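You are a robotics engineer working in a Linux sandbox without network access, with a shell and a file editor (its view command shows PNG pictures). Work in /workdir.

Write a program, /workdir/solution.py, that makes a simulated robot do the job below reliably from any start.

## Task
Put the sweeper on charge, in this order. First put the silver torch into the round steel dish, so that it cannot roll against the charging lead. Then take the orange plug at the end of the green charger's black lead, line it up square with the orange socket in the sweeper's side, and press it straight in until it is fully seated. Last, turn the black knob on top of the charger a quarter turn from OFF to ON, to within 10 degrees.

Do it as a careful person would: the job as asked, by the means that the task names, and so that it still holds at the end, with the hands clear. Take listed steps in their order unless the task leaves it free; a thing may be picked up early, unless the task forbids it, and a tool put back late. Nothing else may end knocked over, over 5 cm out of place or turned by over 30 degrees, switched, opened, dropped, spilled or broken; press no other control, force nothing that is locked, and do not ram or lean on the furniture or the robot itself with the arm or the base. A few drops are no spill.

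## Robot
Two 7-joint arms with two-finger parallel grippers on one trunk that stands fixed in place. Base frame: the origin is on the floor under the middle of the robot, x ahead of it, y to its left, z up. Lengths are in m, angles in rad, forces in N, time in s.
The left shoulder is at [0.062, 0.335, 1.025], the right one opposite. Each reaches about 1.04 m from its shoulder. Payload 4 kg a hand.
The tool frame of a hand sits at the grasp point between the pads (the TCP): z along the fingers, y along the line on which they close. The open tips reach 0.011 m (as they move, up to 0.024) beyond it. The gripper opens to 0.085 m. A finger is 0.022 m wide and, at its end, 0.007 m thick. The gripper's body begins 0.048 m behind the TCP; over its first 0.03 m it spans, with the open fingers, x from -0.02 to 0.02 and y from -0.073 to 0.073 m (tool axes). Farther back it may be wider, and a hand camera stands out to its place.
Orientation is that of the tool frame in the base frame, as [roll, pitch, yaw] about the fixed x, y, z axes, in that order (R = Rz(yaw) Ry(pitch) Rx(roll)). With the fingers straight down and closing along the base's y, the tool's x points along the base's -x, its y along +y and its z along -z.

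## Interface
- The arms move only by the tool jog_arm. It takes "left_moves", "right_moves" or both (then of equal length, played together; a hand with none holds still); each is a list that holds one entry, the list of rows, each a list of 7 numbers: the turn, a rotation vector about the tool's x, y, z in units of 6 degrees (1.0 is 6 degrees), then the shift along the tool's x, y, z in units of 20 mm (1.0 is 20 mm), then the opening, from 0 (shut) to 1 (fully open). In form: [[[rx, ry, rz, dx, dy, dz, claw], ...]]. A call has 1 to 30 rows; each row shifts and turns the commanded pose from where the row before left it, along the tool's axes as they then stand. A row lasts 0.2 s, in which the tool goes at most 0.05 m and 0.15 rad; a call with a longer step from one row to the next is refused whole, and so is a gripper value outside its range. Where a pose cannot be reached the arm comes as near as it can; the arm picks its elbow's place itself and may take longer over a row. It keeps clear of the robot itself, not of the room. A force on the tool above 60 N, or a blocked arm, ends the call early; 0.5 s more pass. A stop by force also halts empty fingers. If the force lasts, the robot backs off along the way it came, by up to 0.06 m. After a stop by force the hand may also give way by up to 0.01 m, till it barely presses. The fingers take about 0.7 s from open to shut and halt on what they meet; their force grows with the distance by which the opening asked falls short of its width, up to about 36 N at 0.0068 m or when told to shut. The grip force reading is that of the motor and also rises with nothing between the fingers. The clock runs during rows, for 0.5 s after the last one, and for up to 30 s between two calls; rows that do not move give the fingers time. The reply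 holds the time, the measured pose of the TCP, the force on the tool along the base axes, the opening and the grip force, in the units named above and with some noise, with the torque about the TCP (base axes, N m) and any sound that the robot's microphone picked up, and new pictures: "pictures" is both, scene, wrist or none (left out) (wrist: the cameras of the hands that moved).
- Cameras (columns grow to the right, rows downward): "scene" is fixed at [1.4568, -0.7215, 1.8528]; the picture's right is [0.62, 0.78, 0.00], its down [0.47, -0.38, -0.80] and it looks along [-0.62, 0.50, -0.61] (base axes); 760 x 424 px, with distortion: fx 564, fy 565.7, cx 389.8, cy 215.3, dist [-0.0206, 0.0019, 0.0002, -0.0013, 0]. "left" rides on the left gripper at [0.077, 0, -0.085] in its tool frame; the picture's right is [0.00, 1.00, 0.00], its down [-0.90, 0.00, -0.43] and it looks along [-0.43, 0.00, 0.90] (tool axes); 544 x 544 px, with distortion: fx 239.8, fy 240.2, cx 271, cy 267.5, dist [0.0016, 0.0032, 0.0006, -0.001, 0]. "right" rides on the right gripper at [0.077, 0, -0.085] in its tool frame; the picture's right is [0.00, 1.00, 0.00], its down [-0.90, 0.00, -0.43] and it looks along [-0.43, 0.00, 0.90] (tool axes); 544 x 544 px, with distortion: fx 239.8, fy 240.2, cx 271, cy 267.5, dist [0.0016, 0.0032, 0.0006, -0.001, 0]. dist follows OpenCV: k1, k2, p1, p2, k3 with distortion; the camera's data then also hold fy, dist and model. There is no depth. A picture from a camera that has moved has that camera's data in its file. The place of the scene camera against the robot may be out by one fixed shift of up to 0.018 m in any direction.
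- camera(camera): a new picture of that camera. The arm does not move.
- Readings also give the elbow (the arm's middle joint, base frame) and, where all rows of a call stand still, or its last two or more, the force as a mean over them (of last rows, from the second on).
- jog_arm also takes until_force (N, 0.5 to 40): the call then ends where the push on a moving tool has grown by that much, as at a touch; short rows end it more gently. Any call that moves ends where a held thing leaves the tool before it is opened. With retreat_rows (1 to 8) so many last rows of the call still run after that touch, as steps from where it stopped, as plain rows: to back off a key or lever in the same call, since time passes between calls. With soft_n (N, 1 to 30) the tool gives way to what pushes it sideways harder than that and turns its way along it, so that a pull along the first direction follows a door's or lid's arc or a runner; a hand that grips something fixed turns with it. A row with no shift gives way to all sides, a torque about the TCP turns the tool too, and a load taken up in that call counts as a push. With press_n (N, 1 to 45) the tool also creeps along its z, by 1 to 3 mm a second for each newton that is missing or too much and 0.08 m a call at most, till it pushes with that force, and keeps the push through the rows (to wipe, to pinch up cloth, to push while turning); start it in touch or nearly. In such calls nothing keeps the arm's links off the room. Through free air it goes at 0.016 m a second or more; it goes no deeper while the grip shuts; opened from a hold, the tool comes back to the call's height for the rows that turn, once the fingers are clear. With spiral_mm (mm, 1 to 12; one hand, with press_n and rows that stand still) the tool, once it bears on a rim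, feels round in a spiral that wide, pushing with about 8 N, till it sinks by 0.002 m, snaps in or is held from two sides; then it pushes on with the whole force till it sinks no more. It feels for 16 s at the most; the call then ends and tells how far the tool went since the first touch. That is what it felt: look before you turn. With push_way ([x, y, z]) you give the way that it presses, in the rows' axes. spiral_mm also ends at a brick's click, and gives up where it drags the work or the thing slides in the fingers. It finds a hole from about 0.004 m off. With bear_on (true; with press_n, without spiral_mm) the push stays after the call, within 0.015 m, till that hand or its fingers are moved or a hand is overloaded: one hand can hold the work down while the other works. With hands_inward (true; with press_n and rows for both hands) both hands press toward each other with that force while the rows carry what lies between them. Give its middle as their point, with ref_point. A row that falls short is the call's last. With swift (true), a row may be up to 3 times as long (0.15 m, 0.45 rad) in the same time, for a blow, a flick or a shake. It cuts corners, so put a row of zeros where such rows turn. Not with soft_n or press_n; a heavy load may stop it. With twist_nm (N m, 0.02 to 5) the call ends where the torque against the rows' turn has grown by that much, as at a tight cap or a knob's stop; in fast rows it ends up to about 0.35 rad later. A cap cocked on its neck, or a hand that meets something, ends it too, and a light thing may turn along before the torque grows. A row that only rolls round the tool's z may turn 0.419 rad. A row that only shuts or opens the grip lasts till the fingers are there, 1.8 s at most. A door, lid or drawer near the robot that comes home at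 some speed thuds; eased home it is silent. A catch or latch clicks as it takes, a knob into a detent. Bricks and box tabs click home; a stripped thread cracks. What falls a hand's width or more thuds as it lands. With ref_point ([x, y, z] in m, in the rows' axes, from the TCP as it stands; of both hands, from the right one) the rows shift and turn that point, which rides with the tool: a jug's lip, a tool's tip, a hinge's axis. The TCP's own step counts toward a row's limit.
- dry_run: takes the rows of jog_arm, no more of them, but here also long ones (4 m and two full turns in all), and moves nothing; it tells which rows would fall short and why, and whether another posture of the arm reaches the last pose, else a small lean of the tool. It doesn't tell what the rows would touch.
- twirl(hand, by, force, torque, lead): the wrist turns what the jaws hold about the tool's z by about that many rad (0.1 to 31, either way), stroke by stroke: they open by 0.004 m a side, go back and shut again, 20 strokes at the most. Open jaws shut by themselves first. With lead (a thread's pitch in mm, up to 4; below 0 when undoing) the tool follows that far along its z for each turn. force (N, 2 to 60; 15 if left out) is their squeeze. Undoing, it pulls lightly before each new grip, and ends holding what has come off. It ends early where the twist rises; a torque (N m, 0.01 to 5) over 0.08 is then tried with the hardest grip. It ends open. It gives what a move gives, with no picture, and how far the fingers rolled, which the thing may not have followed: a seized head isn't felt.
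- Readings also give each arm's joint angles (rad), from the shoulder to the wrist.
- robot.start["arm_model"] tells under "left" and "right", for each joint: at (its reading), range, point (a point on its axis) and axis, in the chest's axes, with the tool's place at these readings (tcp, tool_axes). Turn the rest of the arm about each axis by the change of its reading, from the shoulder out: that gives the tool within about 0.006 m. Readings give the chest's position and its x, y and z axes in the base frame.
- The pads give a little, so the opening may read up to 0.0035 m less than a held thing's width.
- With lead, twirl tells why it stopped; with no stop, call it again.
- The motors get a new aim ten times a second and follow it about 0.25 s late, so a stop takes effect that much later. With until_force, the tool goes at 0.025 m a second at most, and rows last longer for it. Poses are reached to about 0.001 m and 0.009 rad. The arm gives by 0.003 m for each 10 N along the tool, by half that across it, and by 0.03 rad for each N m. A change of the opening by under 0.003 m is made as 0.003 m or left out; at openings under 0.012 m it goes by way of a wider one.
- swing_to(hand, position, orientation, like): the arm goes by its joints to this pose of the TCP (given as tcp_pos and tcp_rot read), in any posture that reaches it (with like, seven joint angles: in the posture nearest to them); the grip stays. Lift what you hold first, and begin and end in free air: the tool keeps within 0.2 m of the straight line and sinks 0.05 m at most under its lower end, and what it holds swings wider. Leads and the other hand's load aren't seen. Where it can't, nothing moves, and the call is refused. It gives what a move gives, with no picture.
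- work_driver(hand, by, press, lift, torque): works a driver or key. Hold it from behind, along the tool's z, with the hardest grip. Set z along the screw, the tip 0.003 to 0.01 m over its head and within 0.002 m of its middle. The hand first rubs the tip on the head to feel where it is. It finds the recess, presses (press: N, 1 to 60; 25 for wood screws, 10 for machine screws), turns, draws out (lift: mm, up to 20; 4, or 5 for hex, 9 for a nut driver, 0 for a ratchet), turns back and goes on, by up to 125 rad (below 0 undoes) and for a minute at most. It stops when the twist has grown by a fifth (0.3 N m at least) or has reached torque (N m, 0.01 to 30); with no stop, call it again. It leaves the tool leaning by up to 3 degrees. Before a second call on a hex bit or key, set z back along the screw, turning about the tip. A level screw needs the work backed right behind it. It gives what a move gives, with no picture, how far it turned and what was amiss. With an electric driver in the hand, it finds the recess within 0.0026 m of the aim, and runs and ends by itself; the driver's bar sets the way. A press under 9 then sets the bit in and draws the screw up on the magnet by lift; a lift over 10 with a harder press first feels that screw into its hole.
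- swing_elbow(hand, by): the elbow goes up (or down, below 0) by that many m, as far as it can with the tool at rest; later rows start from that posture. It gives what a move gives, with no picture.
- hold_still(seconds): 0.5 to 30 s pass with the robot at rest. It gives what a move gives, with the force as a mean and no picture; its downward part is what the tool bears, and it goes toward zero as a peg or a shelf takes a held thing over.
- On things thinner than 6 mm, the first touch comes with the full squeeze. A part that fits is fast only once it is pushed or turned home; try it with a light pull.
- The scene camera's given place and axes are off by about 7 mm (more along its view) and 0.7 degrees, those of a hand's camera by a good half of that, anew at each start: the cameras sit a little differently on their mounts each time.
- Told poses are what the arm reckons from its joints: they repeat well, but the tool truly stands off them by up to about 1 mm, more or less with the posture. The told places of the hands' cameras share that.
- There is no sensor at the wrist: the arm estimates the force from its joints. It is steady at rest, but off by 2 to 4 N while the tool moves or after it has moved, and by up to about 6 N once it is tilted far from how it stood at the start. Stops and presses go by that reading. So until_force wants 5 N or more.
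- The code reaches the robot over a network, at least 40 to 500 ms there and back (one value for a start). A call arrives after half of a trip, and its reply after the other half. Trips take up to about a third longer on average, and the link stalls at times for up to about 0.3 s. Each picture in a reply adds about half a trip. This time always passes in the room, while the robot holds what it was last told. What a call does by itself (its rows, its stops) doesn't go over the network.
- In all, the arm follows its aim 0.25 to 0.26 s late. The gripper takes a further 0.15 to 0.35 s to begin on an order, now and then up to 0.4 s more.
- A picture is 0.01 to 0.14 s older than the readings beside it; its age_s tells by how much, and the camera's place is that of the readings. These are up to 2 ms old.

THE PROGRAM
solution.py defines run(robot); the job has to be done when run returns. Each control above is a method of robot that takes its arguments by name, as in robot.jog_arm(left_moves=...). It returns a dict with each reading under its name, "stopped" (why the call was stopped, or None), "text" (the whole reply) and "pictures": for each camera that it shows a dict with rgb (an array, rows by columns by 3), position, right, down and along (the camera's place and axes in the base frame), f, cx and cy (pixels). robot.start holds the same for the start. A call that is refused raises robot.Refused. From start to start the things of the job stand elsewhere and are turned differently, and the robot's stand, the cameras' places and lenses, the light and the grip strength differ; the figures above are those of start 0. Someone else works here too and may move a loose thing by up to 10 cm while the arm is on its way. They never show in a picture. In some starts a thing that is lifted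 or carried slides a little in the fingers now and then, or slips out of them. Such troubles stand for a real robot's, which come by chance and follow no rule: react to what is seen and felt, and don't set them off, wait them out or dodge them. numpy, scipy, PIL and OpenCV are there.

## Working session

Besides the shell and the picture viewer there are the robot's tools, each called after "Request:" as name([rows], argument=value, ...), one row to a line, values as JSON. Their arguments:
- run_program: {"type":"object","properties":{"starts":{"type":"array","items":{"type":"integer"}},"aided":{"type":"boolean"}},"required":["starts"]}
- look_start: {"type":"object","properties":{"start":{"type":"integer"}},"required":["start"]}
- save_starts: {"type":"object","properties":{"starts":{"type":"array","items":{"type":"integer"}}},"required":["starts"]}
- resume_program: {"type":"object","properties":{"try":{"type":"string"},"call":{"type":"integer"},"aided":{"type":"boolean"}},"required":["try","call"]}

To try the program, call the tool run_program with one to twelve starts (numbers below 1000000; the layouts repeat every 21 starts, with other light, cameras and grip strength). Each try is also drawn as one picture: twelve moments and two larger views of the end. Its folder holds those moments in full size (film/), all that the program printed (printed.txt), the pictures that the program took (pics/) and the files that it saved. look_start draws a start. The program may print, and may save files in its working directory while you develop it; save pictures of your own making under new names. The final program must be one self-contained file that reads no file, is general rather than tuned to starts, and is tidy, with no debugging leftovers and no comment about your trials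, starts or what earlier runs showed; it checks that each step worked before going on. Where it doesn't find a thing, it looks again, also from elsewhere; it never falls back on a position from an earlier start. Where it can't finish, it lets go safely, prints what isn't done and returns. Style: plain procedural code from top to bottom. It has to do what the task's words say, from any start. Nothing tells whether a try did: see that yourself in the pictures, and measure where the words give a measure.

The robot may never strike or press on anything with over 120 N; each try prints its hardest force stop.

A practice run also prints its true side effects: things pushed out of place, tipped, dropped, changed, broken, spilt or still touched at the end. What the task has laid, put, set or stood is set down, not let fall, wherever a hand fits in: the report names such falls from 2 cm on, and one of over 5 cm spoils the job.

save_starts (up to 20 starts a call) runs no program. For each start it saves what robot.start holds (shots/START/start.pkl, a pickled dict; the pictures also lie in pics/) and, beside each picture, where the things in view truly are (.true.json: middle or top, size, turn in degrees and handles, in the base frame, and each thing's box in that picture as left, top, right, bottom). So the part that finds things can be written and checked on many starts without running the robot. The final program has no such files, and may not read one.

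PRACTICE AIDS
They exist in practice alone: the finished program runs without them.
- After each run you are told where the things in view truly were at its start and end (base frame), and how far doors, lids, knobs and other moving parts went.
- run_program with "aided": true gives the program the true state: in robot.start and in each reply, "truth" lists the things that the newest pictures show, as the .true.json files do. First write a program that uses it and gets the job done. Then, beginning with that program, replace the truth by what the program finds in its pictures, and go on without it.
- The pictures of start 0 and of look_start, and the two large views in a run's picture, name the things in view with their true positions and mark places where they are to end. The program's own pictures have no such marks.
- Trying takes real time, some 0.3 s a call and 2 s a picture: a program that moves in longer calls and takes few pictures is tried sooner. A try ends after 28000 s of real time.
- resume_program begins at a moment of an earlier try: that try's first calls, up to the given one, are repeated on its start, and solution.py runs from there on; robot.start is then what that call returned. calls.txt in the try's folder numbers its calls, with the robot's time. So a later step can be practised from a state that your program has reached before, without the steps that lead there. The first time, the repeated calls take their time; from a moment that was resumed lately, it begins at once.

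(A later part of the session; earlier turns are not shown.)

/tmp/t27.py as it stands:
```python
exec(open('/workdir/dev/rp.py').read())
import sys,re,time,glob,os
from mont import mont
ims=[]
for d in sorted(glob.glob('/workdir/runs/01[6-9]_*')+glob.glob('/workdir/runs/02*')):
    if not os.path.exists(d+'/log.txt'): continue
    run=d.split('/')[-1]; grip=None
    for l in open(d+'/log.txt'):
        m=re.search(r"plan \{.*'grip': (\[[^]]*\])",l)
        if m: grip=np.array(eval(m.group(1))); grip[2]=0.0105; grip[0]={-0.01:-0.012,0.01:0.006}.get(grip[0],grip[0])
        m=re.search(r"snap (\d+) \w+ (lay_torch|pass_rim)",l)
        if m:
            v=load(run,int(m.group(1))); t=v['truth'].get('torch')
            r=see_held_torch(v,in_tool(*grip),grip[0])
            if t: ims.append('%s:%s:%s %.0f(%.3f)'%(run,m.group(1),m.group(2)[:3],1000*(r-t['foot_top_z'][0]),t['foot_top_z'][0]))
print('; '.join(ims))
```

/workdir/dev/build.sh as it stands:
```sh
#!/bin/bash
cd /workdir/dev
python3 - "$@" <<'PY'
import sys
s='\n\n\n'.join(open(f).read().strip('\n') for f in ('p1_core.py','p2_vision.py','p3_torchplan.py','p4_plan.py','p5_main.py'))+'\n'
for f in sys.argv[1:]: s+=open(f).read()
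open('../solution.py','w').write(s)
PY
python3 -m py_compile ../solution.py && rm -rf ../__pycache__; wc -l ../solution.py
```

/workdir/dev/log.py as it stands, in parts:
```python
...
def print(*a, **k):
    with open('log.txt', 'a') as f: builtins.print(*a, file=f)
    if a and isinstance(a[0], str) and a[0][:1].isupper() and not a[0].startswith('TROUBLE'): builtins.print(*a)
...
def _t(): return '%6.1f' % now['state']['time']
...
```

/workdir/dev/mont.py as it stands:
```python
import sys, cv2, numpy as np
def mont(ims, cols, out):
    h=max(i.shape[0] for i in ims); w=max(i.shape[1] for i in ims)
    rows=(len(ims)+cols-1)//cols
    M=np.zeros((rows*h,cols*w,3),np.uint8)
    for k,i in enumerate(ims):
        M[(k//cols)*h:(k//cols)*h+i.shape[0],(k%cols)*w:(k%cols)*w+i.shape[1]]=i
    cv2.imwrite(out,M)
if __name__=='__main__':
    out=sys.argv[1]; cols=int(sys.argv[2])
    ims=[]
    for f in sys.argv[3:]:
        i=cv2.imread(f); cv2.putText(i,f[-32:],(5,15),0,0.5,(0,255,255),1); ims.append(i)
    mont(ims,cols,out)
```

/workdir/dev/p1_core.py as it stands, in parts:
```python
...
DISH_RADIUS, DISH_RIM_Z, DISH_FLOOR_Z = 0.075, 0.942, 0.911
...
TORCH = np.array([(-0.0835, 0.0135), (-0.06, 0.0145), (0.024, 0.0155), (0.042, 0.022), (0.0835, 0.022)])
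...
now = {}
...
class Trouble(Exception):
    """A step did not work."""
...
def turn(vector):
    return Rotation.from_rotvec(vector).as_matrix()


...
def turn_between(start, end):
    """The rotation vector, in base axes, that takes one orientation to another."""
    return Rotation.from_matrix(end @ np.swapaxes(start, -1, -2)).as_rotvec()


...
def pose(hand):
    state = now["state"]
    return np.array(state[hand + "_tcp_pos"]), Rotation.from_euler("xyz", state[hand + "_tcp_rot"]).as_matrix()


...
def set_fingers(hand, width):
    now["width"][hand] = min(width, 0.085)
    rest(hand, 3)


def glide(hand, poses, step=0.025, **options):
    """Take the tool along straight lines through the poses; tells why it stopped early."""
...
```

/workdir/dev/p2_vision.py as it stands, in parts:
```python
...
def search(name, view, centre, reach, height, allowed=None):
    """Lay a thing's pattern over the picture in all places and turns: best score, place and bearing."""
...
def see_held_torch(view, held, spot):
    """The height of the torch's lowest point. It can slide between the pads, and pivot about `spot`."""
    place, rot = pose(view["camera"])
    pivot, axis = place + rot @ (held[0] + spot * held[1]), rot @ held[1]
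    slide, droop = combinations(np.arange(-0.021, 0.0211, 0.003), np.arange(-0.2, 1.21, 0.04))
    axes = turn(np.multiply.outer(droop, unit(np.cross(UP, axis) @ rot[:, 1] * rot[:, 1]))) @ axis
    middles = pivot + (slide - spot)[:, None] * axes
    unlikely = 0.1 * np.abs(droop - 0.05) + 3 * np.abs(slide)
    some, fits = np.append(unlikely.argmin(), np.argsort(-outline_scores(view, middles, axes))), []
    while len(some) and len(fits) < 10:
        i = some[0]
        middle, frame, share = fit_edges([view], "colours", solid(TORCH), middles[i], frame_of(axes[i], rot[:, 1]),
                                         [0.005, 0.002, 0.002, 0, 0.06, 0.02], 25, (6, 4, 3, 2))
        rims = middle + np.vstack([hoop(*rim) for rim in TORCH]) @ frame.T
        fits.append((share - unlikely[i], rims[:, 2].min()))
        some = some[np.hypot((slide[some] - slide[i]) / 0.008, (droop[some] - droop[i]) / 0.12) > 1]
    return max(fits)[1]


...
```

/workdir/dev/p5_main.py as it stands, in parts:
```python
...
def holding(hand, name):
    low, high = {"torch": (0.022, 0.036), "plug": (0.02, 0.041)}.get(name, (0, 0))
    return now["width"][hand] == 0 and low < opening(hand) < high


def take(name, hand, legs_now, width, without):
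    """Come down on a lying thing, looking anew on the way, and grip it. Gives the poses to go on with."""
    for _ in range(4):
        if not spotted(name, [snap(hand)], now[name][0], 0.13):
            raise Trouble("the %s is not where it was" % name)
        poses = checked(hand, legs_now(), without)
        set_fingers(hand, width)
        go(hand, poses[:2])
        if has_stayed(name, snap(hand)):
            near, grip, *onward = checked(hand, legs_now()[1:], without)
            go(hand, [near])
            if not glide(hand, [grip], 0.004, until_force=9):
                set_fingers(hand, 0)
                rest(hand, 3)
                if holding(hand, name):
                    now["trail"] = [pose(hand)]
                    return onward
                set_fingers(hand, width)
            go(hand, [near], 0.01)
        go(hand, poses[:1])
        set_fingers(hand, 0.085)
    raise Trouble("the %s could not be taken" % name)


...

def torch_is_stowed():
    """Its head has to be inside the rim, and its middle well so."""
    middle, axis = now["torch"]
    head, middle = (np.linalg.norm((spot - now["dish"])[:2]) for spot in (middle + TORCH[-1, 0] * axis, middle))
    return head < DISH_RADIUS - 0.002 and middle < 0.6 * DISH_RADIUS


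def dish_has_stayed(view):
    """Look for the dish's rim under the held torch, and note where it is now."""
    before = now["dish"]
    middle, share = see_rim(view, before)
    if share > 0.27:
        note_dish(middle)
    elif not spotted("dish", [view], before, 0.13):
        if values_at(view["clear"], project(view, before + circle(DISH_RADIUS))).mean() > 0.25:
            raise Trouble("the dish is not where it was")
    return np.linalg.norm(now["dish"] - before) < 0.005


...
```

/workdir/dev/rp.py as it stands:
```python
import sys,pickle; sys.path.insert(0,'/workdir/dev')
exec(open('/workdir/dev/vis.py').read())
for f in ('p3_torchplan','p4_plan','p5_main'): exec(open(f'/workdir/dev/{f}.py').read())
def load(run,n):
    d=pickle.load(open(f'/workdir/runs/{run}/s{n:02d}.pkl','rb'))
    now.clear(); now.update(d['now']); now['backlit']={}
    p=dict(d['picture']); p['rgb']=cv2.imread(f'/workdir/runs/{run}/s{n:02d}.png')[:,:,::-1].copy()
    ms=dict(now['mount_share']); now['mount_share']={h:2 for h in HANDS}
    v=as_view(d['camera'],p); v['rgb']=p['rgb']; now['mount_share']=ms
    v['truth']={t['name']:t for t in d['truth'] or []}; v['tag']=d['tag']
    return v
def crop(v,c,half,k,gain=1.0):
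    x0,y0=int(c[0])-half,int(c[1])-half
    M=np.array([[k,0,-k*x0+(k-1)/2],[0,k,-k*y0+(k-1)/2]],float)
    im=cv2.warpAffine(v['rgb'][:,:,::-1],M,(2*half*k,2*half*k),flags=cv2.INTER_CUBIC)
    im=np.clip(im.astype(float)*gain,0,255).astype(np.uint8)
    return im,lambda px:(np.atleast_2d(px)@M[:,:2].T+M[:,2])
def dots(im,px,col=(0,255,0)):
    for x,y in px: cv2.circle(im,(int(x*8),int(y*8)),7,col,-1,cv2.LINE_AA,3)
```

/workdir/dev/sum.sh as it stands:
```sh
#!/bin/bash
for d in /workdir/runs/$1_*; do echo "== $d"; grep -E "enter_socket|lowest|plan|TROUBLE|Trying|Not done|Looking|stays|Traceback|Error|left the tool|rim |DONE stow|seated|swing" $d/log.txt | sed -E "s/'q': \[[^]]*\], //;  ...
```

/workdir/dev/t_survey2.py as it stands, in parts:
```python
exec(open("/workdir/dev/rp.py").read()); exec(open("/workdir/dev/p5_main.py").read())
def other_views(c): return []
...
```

```bash
cd /workdir; dev/sum.sh 030
```

```text
== /workdir/runs/030_start18
  11.9 plan {'hand': 'left', 'score': 0.48, 'grip': [0.01, 0.52, 0.01, 1.0], 'skew': 0.0, 'roll': 0.0, 'into_dish': True}
  45.1 plan LOOSENED (0.0299, 17.3) 0.0299
       lowest 0.955 true [0.945, 1.009] tcp [0.7827 0.4921 0.9915]
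  55.1 plan LOOSENED (0.0299, 17.0) 0.0299
       rim (array([0.7639, 0.6678, 0.942 ]), np.float32(0.40745303)) clear 0.70
  67.6 plan {'hand': 'left', 'score': 0.53, 'grip': [0.01, -0.7, 0.01, -1.0], 'skew': 0.0, 'roll': 0.0, 'into_dish': True}
  71.7 take TROUBLE the torch is not where it was
Trying again, since the torch is not where it was.
  79.7 plan {'hand': 'left', 'score': 0.53, 'grip': [0.01, -0.7, 0.01, -1.0], 'skew': 0.0, 'roll': 0.0, 'into_dish': True}
  94.3 take TROUBLE the torch is not where it was
Trying again, since the torch is not where it was.
 102.4 DONE stow_torch {'centre': [0.743, 0.654, 0.949], 'yaw': 37.0, 'tilt': 73, 'foot_top_z': [0.907, 0.992], '_n': 14}
Not done: plug into the socket; knob to ON, since END.
== /workdir/runs/030_start20
  14.7 plan {'hand': 'right', 'score': 0.15, 'grip': [-0.05, 0.84, 0.01, 1.0], 'skew': -0.15, 'roll': 0.0, 'into_dish': True}
  31.7 take TROUBLE the right arm has no free way from where it stands
Trying again, since the right arm has no free way from where it stands.
  41.9 plan {'hand': 'right', 'score': -0.76, 'grip': [-0.05, 0.7, 0.01, 1.0], 'skew': -0.15, 'roll': 0.15, 'into_dish': True}
  41.9 plan {'hand': 'right', 'score': 1.65, 'grip': [0.01, 0.26, 0.01, 1.0], 'skew': 0.0, 'roll': 0.0, 'into_dish': False}
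  82.4 plan {'hand': 'left', 'score': 0.45, 'grip': [-0.05, 0.93, 0.01, 1.0], 'skew': 0.0, 'roll': 0.0, 'into_dish': True}
 130.0 plan LOOSENED (0.03, 19.4) 0.03
       lowest 0.892 true [0.898, 1.039] tcp [ 0.8398 -0.0706  1.004 ]
 140.1 plan LOOSENED (0.0284, 16.5) 0.0284
       lowest 0.943 true [0.896, 1.071] tcp [ 0.8394 -0.0698  1.0732]
       lowest 0.962 true [0.913, 1.088] tcp [ 0.8398 -0.0705  1.0905]
       rim (array([ 0.9652, -0.0223,  0.942 ]), np.float32(0.7776498)) clear 0.77
 167.6 plan None
 167.6 plan None
 167.6 plan_shove TROUBLE no hand can take the torch
 167.6 stow_torch TROUBLE no hand can take the torch
Not done: torch into the dish; plug into the socket; knob to ON, since no hand can take the torch.
== /workdir/runs/030_start26
  14.0 plan None
  14.0 plan {'hand': 'right', 'score': 2.08, 'grip': [-0.05, 0.26, 0.01, 1.0], 'skew': 0.0, 'roll': 0.0, 'into_dish': False}
  61.8 plan {'hand': 'left', 'score': 0.46, 'grip': [-0.05, 0.93, 0.01, 1.0], 'skew': 0.0, 'roll': 0.0, 'into_dish': True}
  74.9   swing True right [ 0.39  0.1  -0.19  1.11  0.02  1.94  2.57] [ 0.47  0.09 -0.09  1.12  0.01  1.93  2.59]
  96.8   jog left 6 {} [ 0.7653 -0.1156  0.9692] F [ 0.9 -0.5 -0.7] w 0.0 row 5 (left hand): the held thing left the tool; the commanded pose is now the measured one []
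Trying again, since the torch slipped out of the fingers.
 110.9 plan {'hand': 'left', 'score': 0.49, 'grip': [-0.05, 0.84, 0.01, 1.0], 'skew': 0.0, 'roll': 0.0, 'into_dish': True}
 142.0 plan LOOSENED (0.0288, 0.0) 0.0
       lowest 0.876 true [0.887, 0.951] tcp [ 0.8039 -0.0703  1.0047]
Trying again, since the torch slipped out of the fingers.
 155.2 plan {'hand': 'left', 'score': 0.5, 'grip': [-0.05, 0.84, 0.01, 1.0], 'skew': 0.0, 'roll': 0.0, 'into_dish': True}
 184.6 plan LOOSENED (0.0291, 0.0) 0.0
       lowest 0.883 true [0.887, 0.951] tcp [ 0.7967 -0.0719  1.0029]
Trying again, since the torch slipped out of the fingers.
 198.0 plan {'hand': 'left', 'score': 0.65, 'grip': [-0.05, 0.93, 0.01, 1.0], 'skew': 0.0, 'roll': 0.0, 'into_dish': True}
 207.1   swing True left [ 0.55  0.61  0.06  1.59  0.15 -0.04 -0.19] [ 0.54  0.61  0.06  1.59  0.   -0.04 -0.04]
 207.1   swing True left [ 0.55  0.61  0.06  1.59  0.15 -0.04 -0.19] [ 0.54  0.61  0.06  1.59  0.   -0.04 -0.04]
 220.3   jog left 6 {} [ 0.7881 -0.0625  0.9819] F [ 3.  -0.9 -1. ] w 0.0161 row 6 (left hand): the held thing left the tool; the commanded pose is now the measured one []
Trying again, since the torch slipped out of the fingers.
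 233.6 plan {'hand': 'left', 'score': 0.36, 'grip': [-0.05, 0.84, 0.01, 1.0], 'skew': 0.0, 'roll': 0.0, 'into_dish': True}
 254.5   jog left 6 {} [ 0.7838 -0.0569  0.9743] F [ 3.5 -1.6  0. ] w 0.0 row 5 (left hand): the held thing left the tool; the commanded pose is now the measured one []
Trying again, since the torch slipped out of the fingers.
 266.5 plan {'hand': 'left', 'score': 0.61, 'grip': [-0.05, 0.93, 0.01, 1.0], 'skew': 0.0, 'roll': 0.0, 'into_dish': True}
       lowest 0.970 true [0.961, 1.025] tcp [ 0.7816 -0.0543  1.0019]
       rim (array([ 0.9493, -0.0193,  0.942 ]), np.float32(0.6106551)) clear 0.89
 317.6 DONE stow_torch {'centre': [0.928, -0.009, 0.949], 'yaw': -23.0, 'tilt': 73, 'foot_top_z': [0.907, 0.991], '_n': 29}
Not done: plug into the socket; knob to ON, since END.
== /workdir/runs/030_start43
  11.5 plan {'hand': 'left', 'score': 0.07, 'grip': [-0.05, 0.93, 0.01, 1.0], 'skew': 0.0, 'roll': 0.0, 'into_dish': True}
  27.1 take TROUBLE the left arm has no free way from where it stands
Trying again, since the left arm has no free way from where it stands.
  36.8 plan {'hand': 'left', 'score': -0.3, 'grip': [-0.03, 0.84, 0.01, 1.0], 'skew': 0.0, 'roll': -0.15, 'into_dish': True}
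  66.8 plan LOOSENED (0.0284, 0.1) 0.0
       lowest 0.890 true [0.889, 0.953] tcp [ 0.8911 -0.042   0.999 ]
Trying again, since the torch slipped out of the fingers.
  79.3 plan None
  79.3 plan None
  79.3 plan {'hand': 'right', 'score': -10.43, 'shove': [0.12, 0.0, 0.26, 0.96, 1.57]}
 116.9 plan {'hand': 'left', 'score': 0.44, 'grip': [-0.05, 0.84, 0.01, 1.0], 'skew': 0.0, 'roll': 0.0, 'into_dish': True}
 156.2 plan LOOSENED (0.0284, 0.1) 0.0
       lowest 0.871 true [0.887, 0.951] tcp [0.8171 0.0618 1.0032]
Trying again, since the torch slipped out of the fingers.
 173.3 plan {'hand': 'left', 'score': 0.3, 'grip': [-0.05, 0.93, 0.01, 1.0], 'skew': 0.0, 'roll': 0.0, 'into_dish': True}
       lowest 0.891 true [0.905, 1.028] tcp [0.7978 0.086  1.0012]
       lowest 0.973 true [0.973, 1.097] tcp [0.7967 0.0857 1.0722]
       rim (array([0.9564, 0.0707, 0.942 ]), np.float32(0.5796255)) clear 0.78
 221.0   swing True left [ 0.74  0.76  0.55  0.99  0.94  0.07 -1.55] [ 0.73  0.76  0.52  1.    1.12  0.08 -1.72]
 221.0   swing True left [ 0.74  0.76  0.55  0.99  0.94  0.07 -1.55] [ 0.73  0.76  0.52  1.    1.12  0.08 -1.72]
 226.6 DONE stow_torch {'centre': [0.919, 0.082, 0.951], 'yaw': -24.0, 'tilt': 75, 'foot_top_z': [0.908, 0.994], '_n': 21}
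Not done: plug into the socket; knob to ON, since END.
```

```bash
cd /workdir/runs; sed -E "s/'q': \[[^]]*\], //; s/stopped in row/row/" 030_start18/log.txt | cut -c1-200 | sed -n 34,70p; python3 ../dev/mont.py /tmp/m.png 3 030_start18/s08.png 030_start18/s09.png 030_start18/s14.png
```

```text
  55.1 snap 7 left lay_torch
      TRUE torch {'centre': [0.744, 0.654, 0.977], 'yaw': 37.0, 'tilt': 72, 'foot_top_z': [0.948, 1.006], '_n': 7} tcp [0.7469 0.6522 0.992 ]
       rim (array([0.7639, 0.6678, 0.942 ]), np.float32(0.40745303)) clear 0.70
  57.8   jog left 10 {'until_force': 7} [0.7485 0.654  0.9683] F [-0.3 -0.3 -0.1] w 0.0299 None []
  59.9   jog left 9 {'until_force': 5} [0.7486 0.6543 0.9637] F [ 0.7 -0.2  2.1] w 0.0299 row 8 (left hand): the force on the tool changed by as much as was asked; the commanded pose now li []
  67.6 snap 8 left look_at ('mount', array([-0.0033, -0.0026, -0.0057]), 0.93)
       see dish left 0.96 [0.7637 0.6675 0.942 ] 0 err [-3.3 -0.5 21. ]
       see torch left 0.83 [0.753  0.6509 0.9523] -139 err [10.  -3.1  3.3] yaw -176.4 tilt 73
  67.6 plan {'hand': 'left', 'score': 0.53, 'grip': [0.01, -0.7, 0.01, -1.0], 'skew': 0.0, 'roll': 0.0, 'into_dish': True}
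  71.7 snap 9 left take
       see torch left 0.00 [0.7406 0.6495 0.919 ] -139 err [ -2.4  -4.5 -30. ] yaw -176.3 tilt 73
  71.7 take TROUBLE the torch is not where it was
Trying again, since the torch is not where it was.
  78.3   jog left 6 {'until_force': 15} [0.6965 0.6031 1.1572] F [ 1.2  1.5 -0.8] w 0.0853 None []
  79.7 snap 10 left look_at ('mount', array([-0.0033, -0.0026, -0.0057]), 0.93)
       see dish left 0.93 [0.7633 0.668  0.942 ] 0 err [-3.7  0.  21. ]
       see torch left 0.75 [0.7525 0.651  0.9526] -139 err [ 9.5 -3.   3.6] yaw -176.4 tilt 73
  79.7 plan {'hand': 'left', 'score': 0.53, 'grip': [0.01, -0.7, 0.01, -1.0], 'skew': 0.0, 'roll': 0.0, 'into_dish': True}
  84.6 snap 11 left take
       see torch left 0.78 [0.7526 0.6503 0.9533] -139 err [ 9.6 -3.7  4.3] yaw -175.8 tilt 73
  89.4 snap 12 left take
       see torch left 0.97 [0.7302 0.6402 0.9501] 41 err [-12.8 -13.8   1.1] yaw 3.5 tilt 73
  94.3 snap 13 left take
       see torch left 0.00 [0.7444 0.6452 0.919 ] -144 err [  1.4  -8.8 -30. ] yaw 178.7 tilt 73
  94.3 take TROUBLE the torch is not where it was
Trying again, since the torch is not where it was.
 100.8   jog left 6 {'until_force': 15} [0.6941 0.5986 1.1565] F [ 0.6 -0.1 -1.4] w 0.0853 None []
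 102.4 snap 14 left look_at ('mount', array([-0.0033, -0.0026, -0.0057]), 0.93)
       see dish left 0.95 [0.7633 0.6674 0.942 ] 0 err [-3.7 -0.6 21. ]
       see torch left 0.80 [0.7403 0.6492 0.9484] 40 err [-2.7 -4.8 -0.6] yaw 3.2 tilt 73
 102.4 DONE stow_torch {'centre': [0.743, 0.654, 0.949], 'yaw': 37.0, 'tilt': 73, 'foot_top_z': [0.907, 0.992], '_n': 14}
Not done: plug into the socket; knob to ON, since END.
```

View /tmp/m.png

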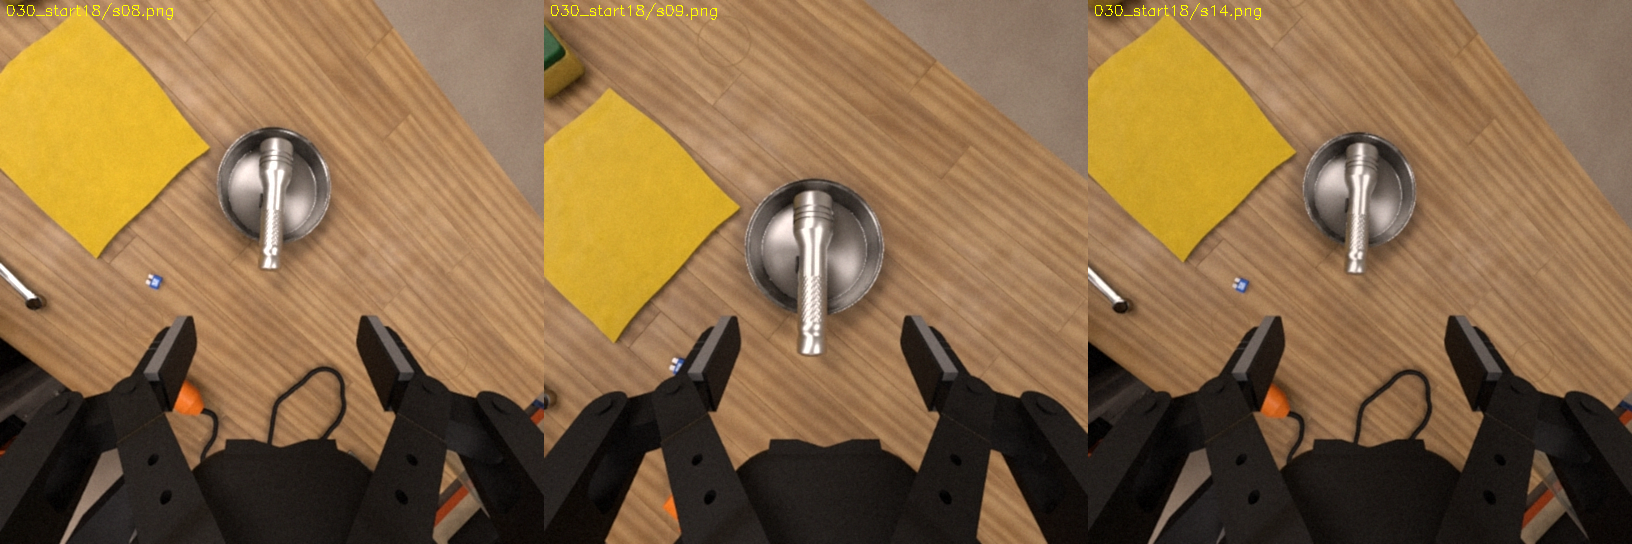

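```bash
cd /workdir/dev
python3 - <<'PY'
s=open('p5_main.py').read()
old=s[s.index('def torch_is_stowed'):s.index('def dish_has_stayed')]
new='''def torch_is_stowed():
    """One of its ends has to be inside the rim, and its middle well so."""
    middle, axis = now["torch"]
    line = middle + np.outer([TORCH[0, 0], 0, TORCH[-1, 0]], axis)
    tail, middle, head = np.linalg.norm((line - now["dish"])[:, :2], axis=1)
    return min(tail, head) < DISH_RADIUS - 0.002 and middle < 0.6 * DISH_RADIUS


'''
s=s.replace(old,new)
s=s.replace('''    if holding(hand, name):
        glide(hand, now["trail"][:0:-1], 0.015)
        glide(hand, now["trail"][:1], 0.003, until_force=6)
''','''    if holding(hand, name) and not glide(hand, now["trail"][:0:-1], 0.015, until_force=20):
        glide(hand, now["trail"][:1], 0.003, until_force=6)
''')
open('p5_main.py','w').write(s)
s=open('p2_vision.py').read()
s=s.replace("np.arange(-0.2, 1.21, 0.04))","np.arange(-0.2, 1.61, 0.04))")
open('p2_vision.py','w').write(s)
PY
python3 /tmp/t27.py | tr ';' '\n' | grep -E "pas" | tr '\n' ';'; python3 /tmp/t27.py | tr ';' '\n' | grep lay | awk '{split($2,a,"("); if (a[1]>12||a[1]<-12) print}'; cd ../runs;  python3 ../dev/mont.py /tmp/m.png 3 $(grep "snap.*pass_rim" 030_start20/log.txt | awk '{printf "030_start20/s%02d.png ",$3}')
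```

```text
 026_start43:8:pas -17(0.931); 026_start43:9:pas 14(0.971); 027_start0:7:pas -13(0.889); 027_start1:4:pas -20(0.887); 027_start1:15:pas 11(0.958); 027_start15:12:pas -11(0.890); 027_start15:16:pas 5(0.958); 027_start17:4:pas 25(0.889); 027_start17:8:pas 7(0.962); 027_start20:4:pas 21(0.890); 027_start20:8:pas 8(0.963); 027_start4:8:pas -28(0.889); 027_start4:12:pas 5(0.960); 028_start0:4:pas 10(0.889); 028_start0:14:pas -7(0.889); 028_start0:21:pas 8(0.960); 028_start19:8:pas -5(0.889); 028_start19:12:pas 8(0.962); 028_start4:16:pas -21(0.900); 028_start4:20:pas -4(0.974); 029_start20:4:pas 4(0.936); 029_start20:5:pas 5(0.956); 029_start30:11:pas -4(0.960); 029_start43:4:pas -2(0.960); 017_start14:4:lay 16(0.949)
 020_start20:4:lay 20(0.928)
 026_start43:10:lay -14(0.968)
```

View /tmp/m.png

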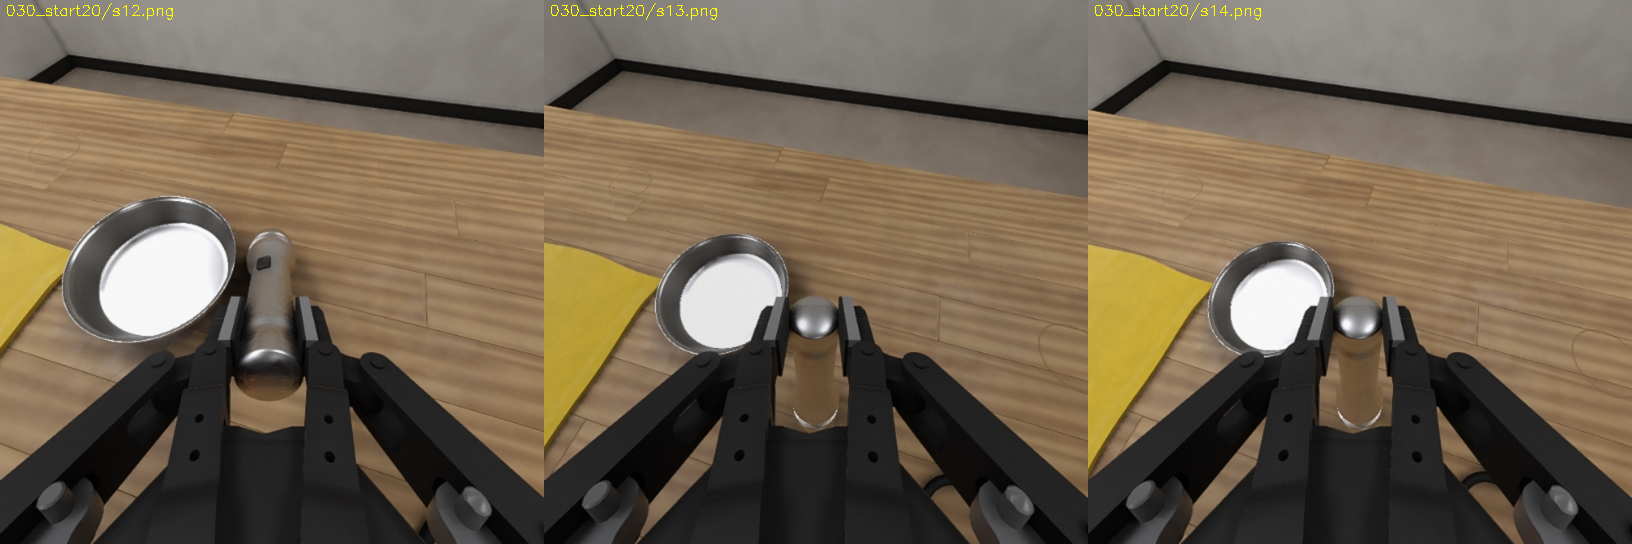

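```bash
cd /workdir/dev; cat > drop.py <<'EOF'

_carry0 = carry; _sht = see_held_torch
DROP = {'n': 0, 'seen': 0}
def see_held_torch(*a):
    DROP['seen'] = 1
    return _sht(*a)
def carry(hand, name, goal, step=0.015):
    if name == 'torch' and DROP['seen'] and DROP['n'] < 1:
        DROP['n'] += 1
        r = np.random.default_rng(int(abs(now['state']['time']) * 1000) % 100000 + SEED)
        p, R = pose(hand); s = r.uniform(0.05, 0.5)
        glide(hand, [(p + s * (goal[0] - p), turn(s * turn_between(R, goal[1])) @ R)], step)
        set_fingers(hand, 0.04); set_fingers(hand, 0)
        print(_t(), 'plan DROPPED at share %.2f' % s)
        raise Trouble('the torch slipped out of the fingers')
    return _carry0(hand, name, goal, step)
def plug_in(): raise Trouble('END')
SEED = 0
_run2 = run
def run(robot):
    DROP.update(n=0, seen=0)
    _run2(robot)
EOF
./build.sh log.py drop.py
cat > brief.sh <<'EOF'
#!/bin/bash
for d in /workdir/runs/$1_*; do echo "== ${d##*/}: $(grep -E "plan|TROUBLE|Trying|Not done|Looking|stays|Traceback|Error|DONE stow" $d/log.txt | sed -E "s/.*plan None/-/; s/.*'shove': (\[[^]]*\]).*/SHOVE\1/; s/.*'into_dish': True.*/D/; s/.*'into_dish': False.*/T/; s/.*DROPPED at share/DROP/; s/Trying again, since/!/; s/.*DONE stow_torch \{'centre': ([^]]*\]).*/OK \1/; /since END/d; /TROUBLE/d" | tr '\n' ' ')"; done
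EOF
chmod +x brief.sh
```

```text
1936 ../solution.py
```

Request:
run_program(starts=[3,5,7,8,9,12,13,14,16,19], aided=true)

```text
start 3: the program ran to its end; ended at 146 s after 61 calls; force stops 0; side effects: none; picture: runs/031_start3/film.png
truly, at the start (base frame, m): torch middle [0.886, -0.173, 0.922], turned -5.0 degrees; steel parts dish middle [0.926, 0.007, 0.921], turned -45.0 degrees; orange charge plug middle [0.689, 0.109, 0.918], turned -45.0 degrees; orange charge socket middle [0.568, 0.405, 0.859], turned -45.0 degrees; charger switch middle [0.431, -0.212, 1.01], turned to 0.0 degrees (shut 0.0, open 90.0); measuring jug middle [0.594, -0.339, 0.972], turned 55.0 degrees; charger cord middle [0.593, -0.041, 0.905]; sweeper key middle [0.594, 0.509, 1.165], turned -45.0 degrees; blue horn button middle [0.63, 0.48, 1.155], slid to -0.0 (shut 0.0, open 0.004)
truly, at the end (base frame, m): torch middle [0.904, 0.014, 0.949], turned -15.0 degrees; steel parts dish middle [0.926, 0.007, 0.921], turned -45.0 degrees; orange charge plug middle [0.689, 0.109, 0.918], turned -45.0 degrees; orange charge socket middle [0.568, 0.405, 0.859], turned -45.0 degrees; charger switch middle [0.431, -0.212, 1.01], turned to 0.0 degrees (shut 0.0, open 90.0); measuring jug middle [0.594, -0.339, 0.972], turned 55.0 degrees; sweeper key middle [0.594, 0.509, 1.165], turned -45.0 degrees; charger cord middle [0.593, -0.041, 0.905]; blue horn button middle [0.63, 0.48, 1.155], slid to -0.0 (shut 0.0, open 0.004)
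truly, parts that move: charger switch turns from 0 (shut) to 90 (open) degrees: 0 at the start, 0 to 0 on the way, 0 at the end; blue horn button slides from 0 (shut) to 4 (open) mm: -0 at the start, -0 to -0 on the way, -0 at the end
Trying again, since the torch slipped out of the fingers.
Trying again, since the torch slipped out of the fingers.
Not done: plug into the socket; knob to ON, since END.

start 5: the program ran to its end; ended at 101 s after 42 calls; force stops 0; side effects: none; picture: runs/031_start5/film.png
truly, at the start (base frame, m): torch middle [0.806, -0.141, 0.922], turned 45.0 degrees; steel parts dish middle [0.95, -0.019, 0.921], turned 31.0 degrees; orange charge plug middle [0.689, 0.109, 0.918], turned -45.0 degrees; orange charge socket middle [0.568, 0.405, 0.859], turned -45.0 degrees; charger switch middle [0.431, -0.212, 1.01], turned to 0.0 degrees (shut 0.0, open 90.0); measuring jug middle [0.594, -0.339, 0.972], turned 55.0 degrees; charger cord middle [0.593, -0.041, 0.905]
truly, at the end (base frame, m): torch middle [0.912, -0.039, 0.953], turned 26.0 degrees; steel parts dish middle [0.949, -0.017, 0.921], turned 33.0 degrees; orange charge plug middle [0.689, 0.109, 0.918], turned -45.0 degrees; orange charge socket middle [0.568, 0.405, 0.859], turned -45.0 degrees; charger switch middle [0.431, -0.212, 1.01], turned to 0.0 degrees (shut 0.0, open 90.0); measuring jug middle [0.594, -0.339, 0.972], turned 55.0 degrees; charger cord middle [0.593, -0.041, 0.905]
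truly, parts that move: charger switch turns from 0 (shut) to 90 (open) degrees: 0 at the start, 0 to 0 on the way, 0 at the end
Trying again, since the torch slipped out of the fingers.
Not done: plug into the socket; knob to ON, since END.

start 7: the program ran to its end; ended at 150 s after 66 calls; force stops 0; side effects: none; picture: runs/031_start7/film.png
truly, at the start (base frame, m): torch middle [0.829, -0.132, 0.922], turned 73.0 degrees; steel parts dish middle [1.007, -0.035, 0.921], turned 142.0 degrees; orange charge plug middle [0.689, 0.109, 0.918], turned -45.0 degrees; orange charge socket middle [0.568, 0.405, 0.859], turned -45.0 degrees; charger switch middle [0.431, -0.212, 1.01], turned to 0.0 degrees (shut 0.0, open 90.0); measuring jug middle [0.594, -0.339, 0.972], turned 55.0 degrees; charger cord middle [0.593, -0.041, 0.905]; sweeper key middle [0.594, 0.509, 1.165], turned -45.0 degrees; blue horn button middle [0.631, 0.48, 1.155], slid to -0.0 (shut 0.0, open 0.004); key switch middle [0.594, 0.509, 1.145], turned to 0.0 degrees (shut 0.0, open 60.0)
truly, at the end (base frame, m): torch middle [0.983, -0.045, 0.95], turned 13.0 degrees; steel parts dish middle [1.007, -0.035, 0.921], turned 142.0 degrees; orange charge plug middle [0.689, 0.109, 0.918], turned -45.0 degrees; orange charge socket middle [0.568, 0.405, 0.859], turned -45.0 degrees; charger switch middle [0.431, -0.212, 1.01], turned to 0.0 degrees (shut 0.0, open 90.0); measuring jug middle [0.594, -0.339, 0.972], turned 55.0 degrees; sweeper key middle [0.594, 0.509, 1.165], turned -45.0 degrees; charger cord middle [0.593, -0.041, 0.905]; blue horn button middle [0.631, 0.48, 1.155], slid to -0.0 (shut 0.0, open 0.004); key switch middle [0.594, 0.509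, 1.145], turned to 0.0 degrees (shut 0.0, open 60.0)
truly, parts that move: charger switch turns from 0 (shut) to 90 (open) degrees: 0 at the start, 0 to 0 on the way, 0 at the end; blue horn button slides from 0 (shut) to 4 (open) mm: -0 at the start, -0 to -0 on the way, -0 at the end; key switch turns from 0 (shut) to 60 (open) degrees: 0 at the start, 0 to 0 on the way, 0 at the end
Trying again, since the torch slipped out of the fingers.
Not done: plug into the socket; knob to ON, since END.

start 8: the program ran to its end; ended at 58 s after 24 calls; force stops 0; side effects: none; picture: runs/031_start8/film.png
truly, at the start (base frame, m): torch middle [0.901, -0.107, 0.922], turned 136.0 degrees; steel parts dish middle [0.952, 0.068, 0.921], turned -133.0 degrees; orange charge plug middle [0.725, 0.144, 0.918], turned -45.0 degrees; orange charge socket middle [0.603, 0.441, 0.859], turned -45.0 degrees; charger switch middle [0.466, -0.176, 1.01], turned to 0.0 degrees (shut 0.0, open 90.0); measuring jug middle [0.629, -0.304, 0.972], turned 55.0 degrees
truly, at the end (base frame, m): torch middle [0.954, -0.048, 0.919], turned 158.0 degrees; steel parts dish middle [0.951, 0.068, 0.921], turned -132.0 degrees; orange charge plug middle [0.725, 0.144, 0.918], turned -45.0 degrees; orange charge socket middle [0.603, 0.441, 0.859], turned -45.0 degrees; charger switch middle [0.466, -0.176, 1.01], turned to 0.0 degrees (shut 0.0, open 90.0); measuring jug middle [0.629, -0.304, 0.972], turned 55.0 degrees
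truly, parts that move: charger switch turns from 0 (shut) to 90 (open) degrees: 0 at the start, 0 to 0 on the way, 0 at the end
Trying again, since the torch slipped out of the fingers.
Not done: torch into the dish; plug into the socket; knob to ON, since no hand can take the torch.

start 9: the program ran to its end; ended at 164 s after 67 calls; force stops 0; side effects: none; picture: runs/031_start9/film.png
truly, at the start (base frame, m): torch middle [0.841, -0.106, 0.922], turned 45.0 degrees; steel parts dish middle [0.953, 0.072, 0.921], turned 122.0 degrees; orange charge plug middle [0.725, 0.144, 0.918], turned -45.0 degrees; orange charge socket middle [0.603, 0.441, 0.859], turned -45.0 degrees; charger switch middle [0.466, -0.176, 1.01], turned to 0.0 degrees (shut 0.0, open 90.0); measuring jug middle [0.629, -0.304, 0.972], turned 55.0 degrees
truly, at the end (base frame, m): torch middle [0.93, 0.082, 0.947], turned -12.0 degrees; steel parts dish middle [0.953, 0.072, 0.921], turned 122.0 degrees; orange charge plug middle [0.725, 0.144, 0.918], turned -45.0 degrees; orange charge socket middle [0.603, 0.441, 0.859], turned -45.0 degrees; charger switch middle [0.466, -0.176, 1.01], turned to 0.0 degrees (shut 0.0, open 90.0); measuring jug middle [0.629, -0.304, 0.972], turned 55.0 degrees
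truly, parts that move: charger switch turns from 0 (shut) to 90 (open) degrees: 0 at the start, 0 to 0 on the way, 0 at the end
Trying again, since the torch slipped out of the fingers.
Not done: plug into the socket; knob to ON, since END.

start 12: the program ran to its end; ended at 133 s after 69 calls; force stops 0; side effects: none; picture: runs/031_start12/film.png
truly, at the start (base frame, m): torch middle [0.864, -0.144, 0.922], turned 162.0 degrees; steel parts dish middle [0.926, 0.007, 0.921], turned -45.0 degrees; orange charge plug middle [0.689, 0.109, 0.918], turned -45.0 degrees; orange charge socket middle [0.568, 0.405, 0.859], turned -45.0 degrees; charger switch middle [0.431, -0.212, 1.01], turned to 0.0 degrees (shut 0.0, open 90.0); sweeper key middle [0.594, 0.509, 1.165], turned -45.0 degrees
truly, at the end (base frame, m): torch middle [0.949, 0.006, 0.953], turned -179.0 degrees; steel parts dish middle [0.926, 0.007, 0.921], turned -45.0 degrees; orange charge plug middle [0.689, 0.109, 0.918], turned -45.0 degrees; orange charge socket middle [0.568, 0.405, 0.859], turned -45.0 degrees; charger switch middle [0.431, -0.212, 1.01], turned to 0.0 degrees (shut 0.0, open 90.0); sweeper key middle [0.594, 0.509, 1.165], turned -45.0 degrees
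truly, parts that move: charger switch turns from 0 (shut) to 90 (open) degrees: 0 at the start, 0 to 0 on the way, 0 at the end
Trying again, since the torch slipped out of the fingers.
Not done: plug into the socket; knob to ON, since END.

start 13: the program ran to its end; ended at 109 s after 51 calls; force stops 0; side effects: none; picture: runs/031_start13/film.png
truly, at the start (base frame, m): torch middle [0.865, -0.19, 0.922], turned -36.0 degrees; steel parts dish middle [0.921, -0.04, 0.921], turned 121.0 degrees; orange charge plug middle [0.689, 0.039, 0.918], turned -45.0 degrees; orange charge socket middle [0.568, 0.335, 0.859], turned -45.0 degrees; charger switch middle [0.431, -0.282, 1.01], turned to 0.0 degrees (shut 0.0, open 90.0); sweeper key middle [0.594, 0.439, 1.165], turned -45.0 degrees; measuring jug middle [0.594, -0.41, 0.972], turned 55.0 degrees; charger cord middle [0.593, -0.112, 0.905]
truly, at the end (base frame, m): torch middle [0.897, -0.039, 0.95], turned -8.0 degrees; steel parts dish middle [0.921, -0.04, 0.921], turned 121.0 degrees; orange charge plug middle [0.689, 0.039, 0.918], turned -45.0 degrees; orange charge socket middle [0.568, 0.335, 0.859], turned -45.0 degrees; charger switch middle [0.431, -0.282, 1.01], turned to 0.0 degrees (shut 0.0, open 90.0); sweeper key middle [0.594, 0.439, 1.165], turned -45.0 degrees; measuring jug middle [0.594, -0.41, 0.972], turned 55.0 degrees; charger cord middle [0.593, -0.112, 0.905]
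truly, parts that move: charger switch turns from 0 (shut) to 90 (open) degrees: 0 at the start, 0 to 0 on the way, 0 at the end
Trying again, since the torch slipped out of the fingers.
Not done: plug into the socket; knob to ON, since END.

start 14: the program ran to its end; ended at 125 s after 53 calls; force stops 0; side effects: none; picture: runs/031_start14/film.png
truly, at the start (base frame, m): torch middle [0.899, -0.138, 0.922], turned 138.0 degrees; steel parts dish middle [0.926, 0.007, 0.921], turned -45.0 degrees; orange charge plug middle [0.689, 0.109, 0.918], turned -45.0 degrees; orange charge socket middle [0.568, 0.405, 0.859], turned -45.0 degrees; charger switch middle [0.431, -0.212, 1.01], turned to 0.0 degrees (shut 0.0, open 90.0); measuring jug middle [0.594, -0.339, 0.972], turned 55.0 degrees; charger cord middle [0.593, -0.041, 0.905]; sweeper key middle [0.594, 0.509, 1.165], turned -45.0 degrees
truly, at the end (base frame, m): torch middle [0.953, 0.02, 0.95], turned -168.0 degrees; steel parts dish middle [0.927, 0.007, 0.921], turned -45.0 degrees; orange charge plug middle [0.689, 0.109, 0.918], turned -45.0 degrees; orange charge socket middle [0.568, 0.405, 0.859], turned -45.0 degrees; charger switch middle [0.431, -0.212, 1.01], turned to 0.0 degrees (shut 0.0, open 90.0); measuring jug middle [0.594, -0.339, 0.972], turned 55.0 degrees; charger cord middle [0.593, -0.041, 0.905]; sweeper key middle [0.594, 0.509, 1.165], turned -45.0 degrees
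truly, parts that move: charger switch turns from 0 (shut) to 90 (open) degrees: 0 at the start, 0 to 0 on the way, 0 at the end; left cab door turns from 0 (shut) to 100 (open) degrees: 0 at the start, 0 to 0 on the way, 0 at the end
Trying again, since the torch slipped out of the fingers.
Not done: plug into the socket; knob to ON, since END.

start 16: the program ran to its end; ended at 101 s after 44 calls; force stops 0; side effects: none; picture: runs/031_start16/film.png
truly, at the start (base frame, m): torch middle [0.839, -0.092, 0.922], turned 144.0 degrees; steel parts dish middle [0.938, 0.015, 0.921], turned 125.0 degrees; orange charge plug middle [0.654, 0.144, 0.918], turned -45.0 degrees; orange charge socket middle [0.532, 0.441, 0.859], turned -45.0 degrees; charger switch middle [0.396, -0.176, 1.01], turned to 0.0 degrees (shut 0.0, open 90.0); measuring jug middle [0.559, -0.304, 0.972], turned 55.0 degrees; charger cord middle [0.557, -0.006, 0.905]; sweeper key middle [0.559, 0.544, 1.165], turned -45.0 degrees
truly, at the end (base frame, m): torch middle [0.958, -0.005, 0.949], turned 137.0 degrees; steel parts dish middle [0.938, 0.015, 0.921], turned 125.0 degrees; orange charge plug middle [0.654, 0.144, 0.918], turned -45.0 degrees; orange charge socket middle [0.532, 0.441, 0.859], turned -45.0 degrees; charger switch middle [0.396, -0.176, 1.01], turned to 0.0 degrees (shut 0.0, open 90.0); measuring jug middle [0.559, -0.304, 0.972], turned 55.0 degrees; charger cord middle [0.557, -0.006, 0.905]; sweeper key middle [0.559, 0.544, 1.165], turned -45.0 degrees
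truly, parts that move: charger switch turns from 0 (shut) to 90 (open) degrees: 0 at the start, 0 to 0 on the way, 0 at the end
Trying again, since the torch slipped out of the fingers.
Not done: plug into the socket; knob to ON, since END.

start 19: the program ran to its end; ended at 153 s after 64 calls; force stops 0; side effects: none; picture: runs/031_start19/film.png
truly, at the start (base frame, m): torch middle [0.886, -0.169, 0.922], turned -71.0 degrees; steel parts dish middle [0.993, -0.023, 0.921], turned -46.0 degrees; orange charge plug middle [0.689, 0.109, 0.918], turned -45.0 degrees; orange charge socket middle [0.568, 0.405, 0.859], turned -45.0 degrees; charger switch middle [0.431, -0.212, 1.01], turned to 0.0 degrees (shut 0.0, open 90.0); sweeper key middle [0.594, 0.509, 1.165], turned -45.0 degrees; blue horn button middle [0.631, 0.48, 1.155], slid to -0.0 (shut 0.0, open 0.004); key switch middle [0.594, 0.509, 1.145], turned to 0.0 degrees (shut 0.0, open 60.0)
truly, at the end (base frame, m): torch middle [0.97, -0.026, 0.951], turned 7.0 degrees; steel parts dish middle [0.993, -0.022, 0.921], turned -45.0 degrees; orange charge plug middle [0.689, 0.109, 0.918], turned -45.0 degrees; orange charge socket middle [0.568, 0.405, 0.859], turned -45.0 degrees; charger switch middle [0.431, -0.212, 1.01], turned to 0.0 degrees (shut 0.0, open 90.0); sweeper key middle [0.594, 0.509, 1.165], turned -45.0 degrees; blue horn button middle [0.631, 0.48, 1.155], slid to -0.0 (shut 0.0, open 0.004); key switch middle [0.594, 0.509, 1.145], turned to 0.0 degrees (shut 0.0, open 60.0)
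truly, parts that move: charger switch turns from 0 (shut) to 90 (open) degrees: 0 at the start, 0 to 0 on the way, 0 at the end; blue horn button slides from 0 (shut) to 4 (open) mm: -0 at the start, -0 to -0 on the way, -0 at the end; key switch turns from 0 (shut) to 60 (open) degrees: 0 at the start, 0 to 0 on the way, 0 at the end
Trying again, since the torch slipped out of the fingers.
Not done: plug into the socket; knob to ON, since END.
```

```bash
cd /workdir; dev/brief.sh 031
```

```text
== 031_start12: D DROP 0.22 ! the torch slipped out of the fingers. D T D OK [0.949, 0.006, 0.953] 
== 031_start13: D DROP 0.29 ! the torch slipped out of the fingers. D OK [0.897, -0.039, 0.95] 
== 031_start14: D DROP 0.17 ! the torch slipped out of the fingers. D OK [0.953, 0.02, 0.95] 
== 031_start16: D DROP 0.24 ! the torch slipped out of the fingers. D OK [0.958, -0.005, 0.949] 
== 031_start19: - T D DROP 0.34 ! the torch slipped out of the fingers. D OK [0.97, -0.026, 0.951] 
== 031_start3: D DROP 0.35 ! the torch slipped out of the fingers. D ! the torch slipped out of the fingers. D OK [0.904, 0.014, 0.949] 
== 031_start5: - T D DROP 0.48 ! the torch slipped out of the fingers. OK [0.912, -0.039, 0.953] 
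== 031_start7: - T D DROP 0.31 ! the torch slipped out of the fingers. D OK [0.983, -0.045, 0.95] 
== 031_start8: D DROP 0.43 ! the torch slipped out of the fingers. - - Not done: torch into the dish; plug into the socket; knob to ON, since no hand can take the torch. 
== 031_start9: - T D DROP 0.14 ! the torch slipped out of the fingers. D OK [0.93, 0.082, 0.947] 
```

```bash
cd /workdir/runs; cat > /tmp/t28.py <<'EOF'
import pickle,glob,numpy as np,re,os
for d in sorted(glob.glob('/workdir/runs/0*')):
    fs=sorted(glob.glob(d+'/s[0-9][0-9].pkl')); last={}; 
    if not os.path.exists(d+'/log.txt'): continue
    L=open(d+'/log.txt').read().split('\n'); took={}
    n=0
    for l in L:
        m=re.search(r'snap (\d+)',l)
        if m: n=int(m.group(1))
        m=re.search(r"took (\w+)",l)
        if m: took.setdefault(m.group(1),n)
        if 'shove' in l: took.setdefault('torch',n)
    for f in fs:
        k=int(f[-6:-4]); t=pickle.load(open(f,'rb'))['truth'] or []
        for x in t:
            nm={'torch':'torch','steel parts dish':'dish','orange charge plug':'plug'}.get(x['name'])
            if not nm or k>took.get('torch' if nm=='dish' else nm,999): continue
            c=np.array(x['centre'])
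            if nm in last and np.linalg.norm(c-last[nm][0])>0.012: print(d[-12:],nm,k,last[nm],c,x['yaw'],'d %.3f dr %.3f'%(np.linalg.norm(c-last[nm][0]),np.hypot(*c[:2])-np.hypot(*last[nm][0][:2])))
            last[nm]=c,x['yaw']
EOF
python3 /tmp/t28.py
```

```text
/016_start18 torch 3 (array([0.72 , 0.47 , 0.922]), 90.0) [0.684 0.433 0.922] 92.0 d 0.052 dr -0.050
/017_start28 torch 4 (array([ 0.829, -0.132,  0.922]), 73.0) [ 0.88  -0.121  0.921] 68.0 d 0.052 dr 0.049
/017_start30 torch 4 (array([ 0.841, -0.106,  0.922]), 45.0) [ 0.8   -0.138  0.922] 45.0 d 0.052 dr -0.036
/018_start10 torch 3 (array([0.751, 0.45 , 0.922]), -176.0) [0.72  0.377 0.922] -166.0 d 0.079 dr -0.063
/018_start20 torch 3 (array([ 0.863, -0.173,  0.922]), -7.0) [ 0.793 -0.193  0.922] -13.0 d 0.073 dr -0.064
/027_start15 torch 3 (array([ 0.87 , -0.203,  0.922]), 49.0) [ 0.8   -0.252  0.922] 52.0 d 0.085 dr -0.055
/030_start18 torch 3 (array([0.72 , 0.47 , 0.922]), 90.0) [0.779 0.494 0.919] 69.0 d 0.064 dr 0.063
/030_start20 torch 3 (array([ 0.863, -0.173,  0.922]), -7.0) [ 0.791 -0.215  0.922] -18.0 d 0.083 dr -0.060
/030_start26 torch 4 (array([ 0.806, -0.141,  0.922]), 45.0) [ 0.863 -0.187  0.919] 32.0 d 0.073 dr 0.065
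/030_start43 torch 3 (array([ 0.863, -0.105,  0.922]), -62.0) [ 0.925 -0.109  0.922] -54.0 d 0.062 dr 0.062
/031_start12 torch 3 (array([ 0.864, -0.144,  0.922]), 162.0) [ 0.928 -0.172  0.922] 163.0 d 0.070 dr 0.068
/031_start13 torch 3 (array([ 0.865, -0.19 ,  0.922]), -36.0) [ 0.832 -0.261  0.919] -61.0 d 0.078 dr -0.014
```

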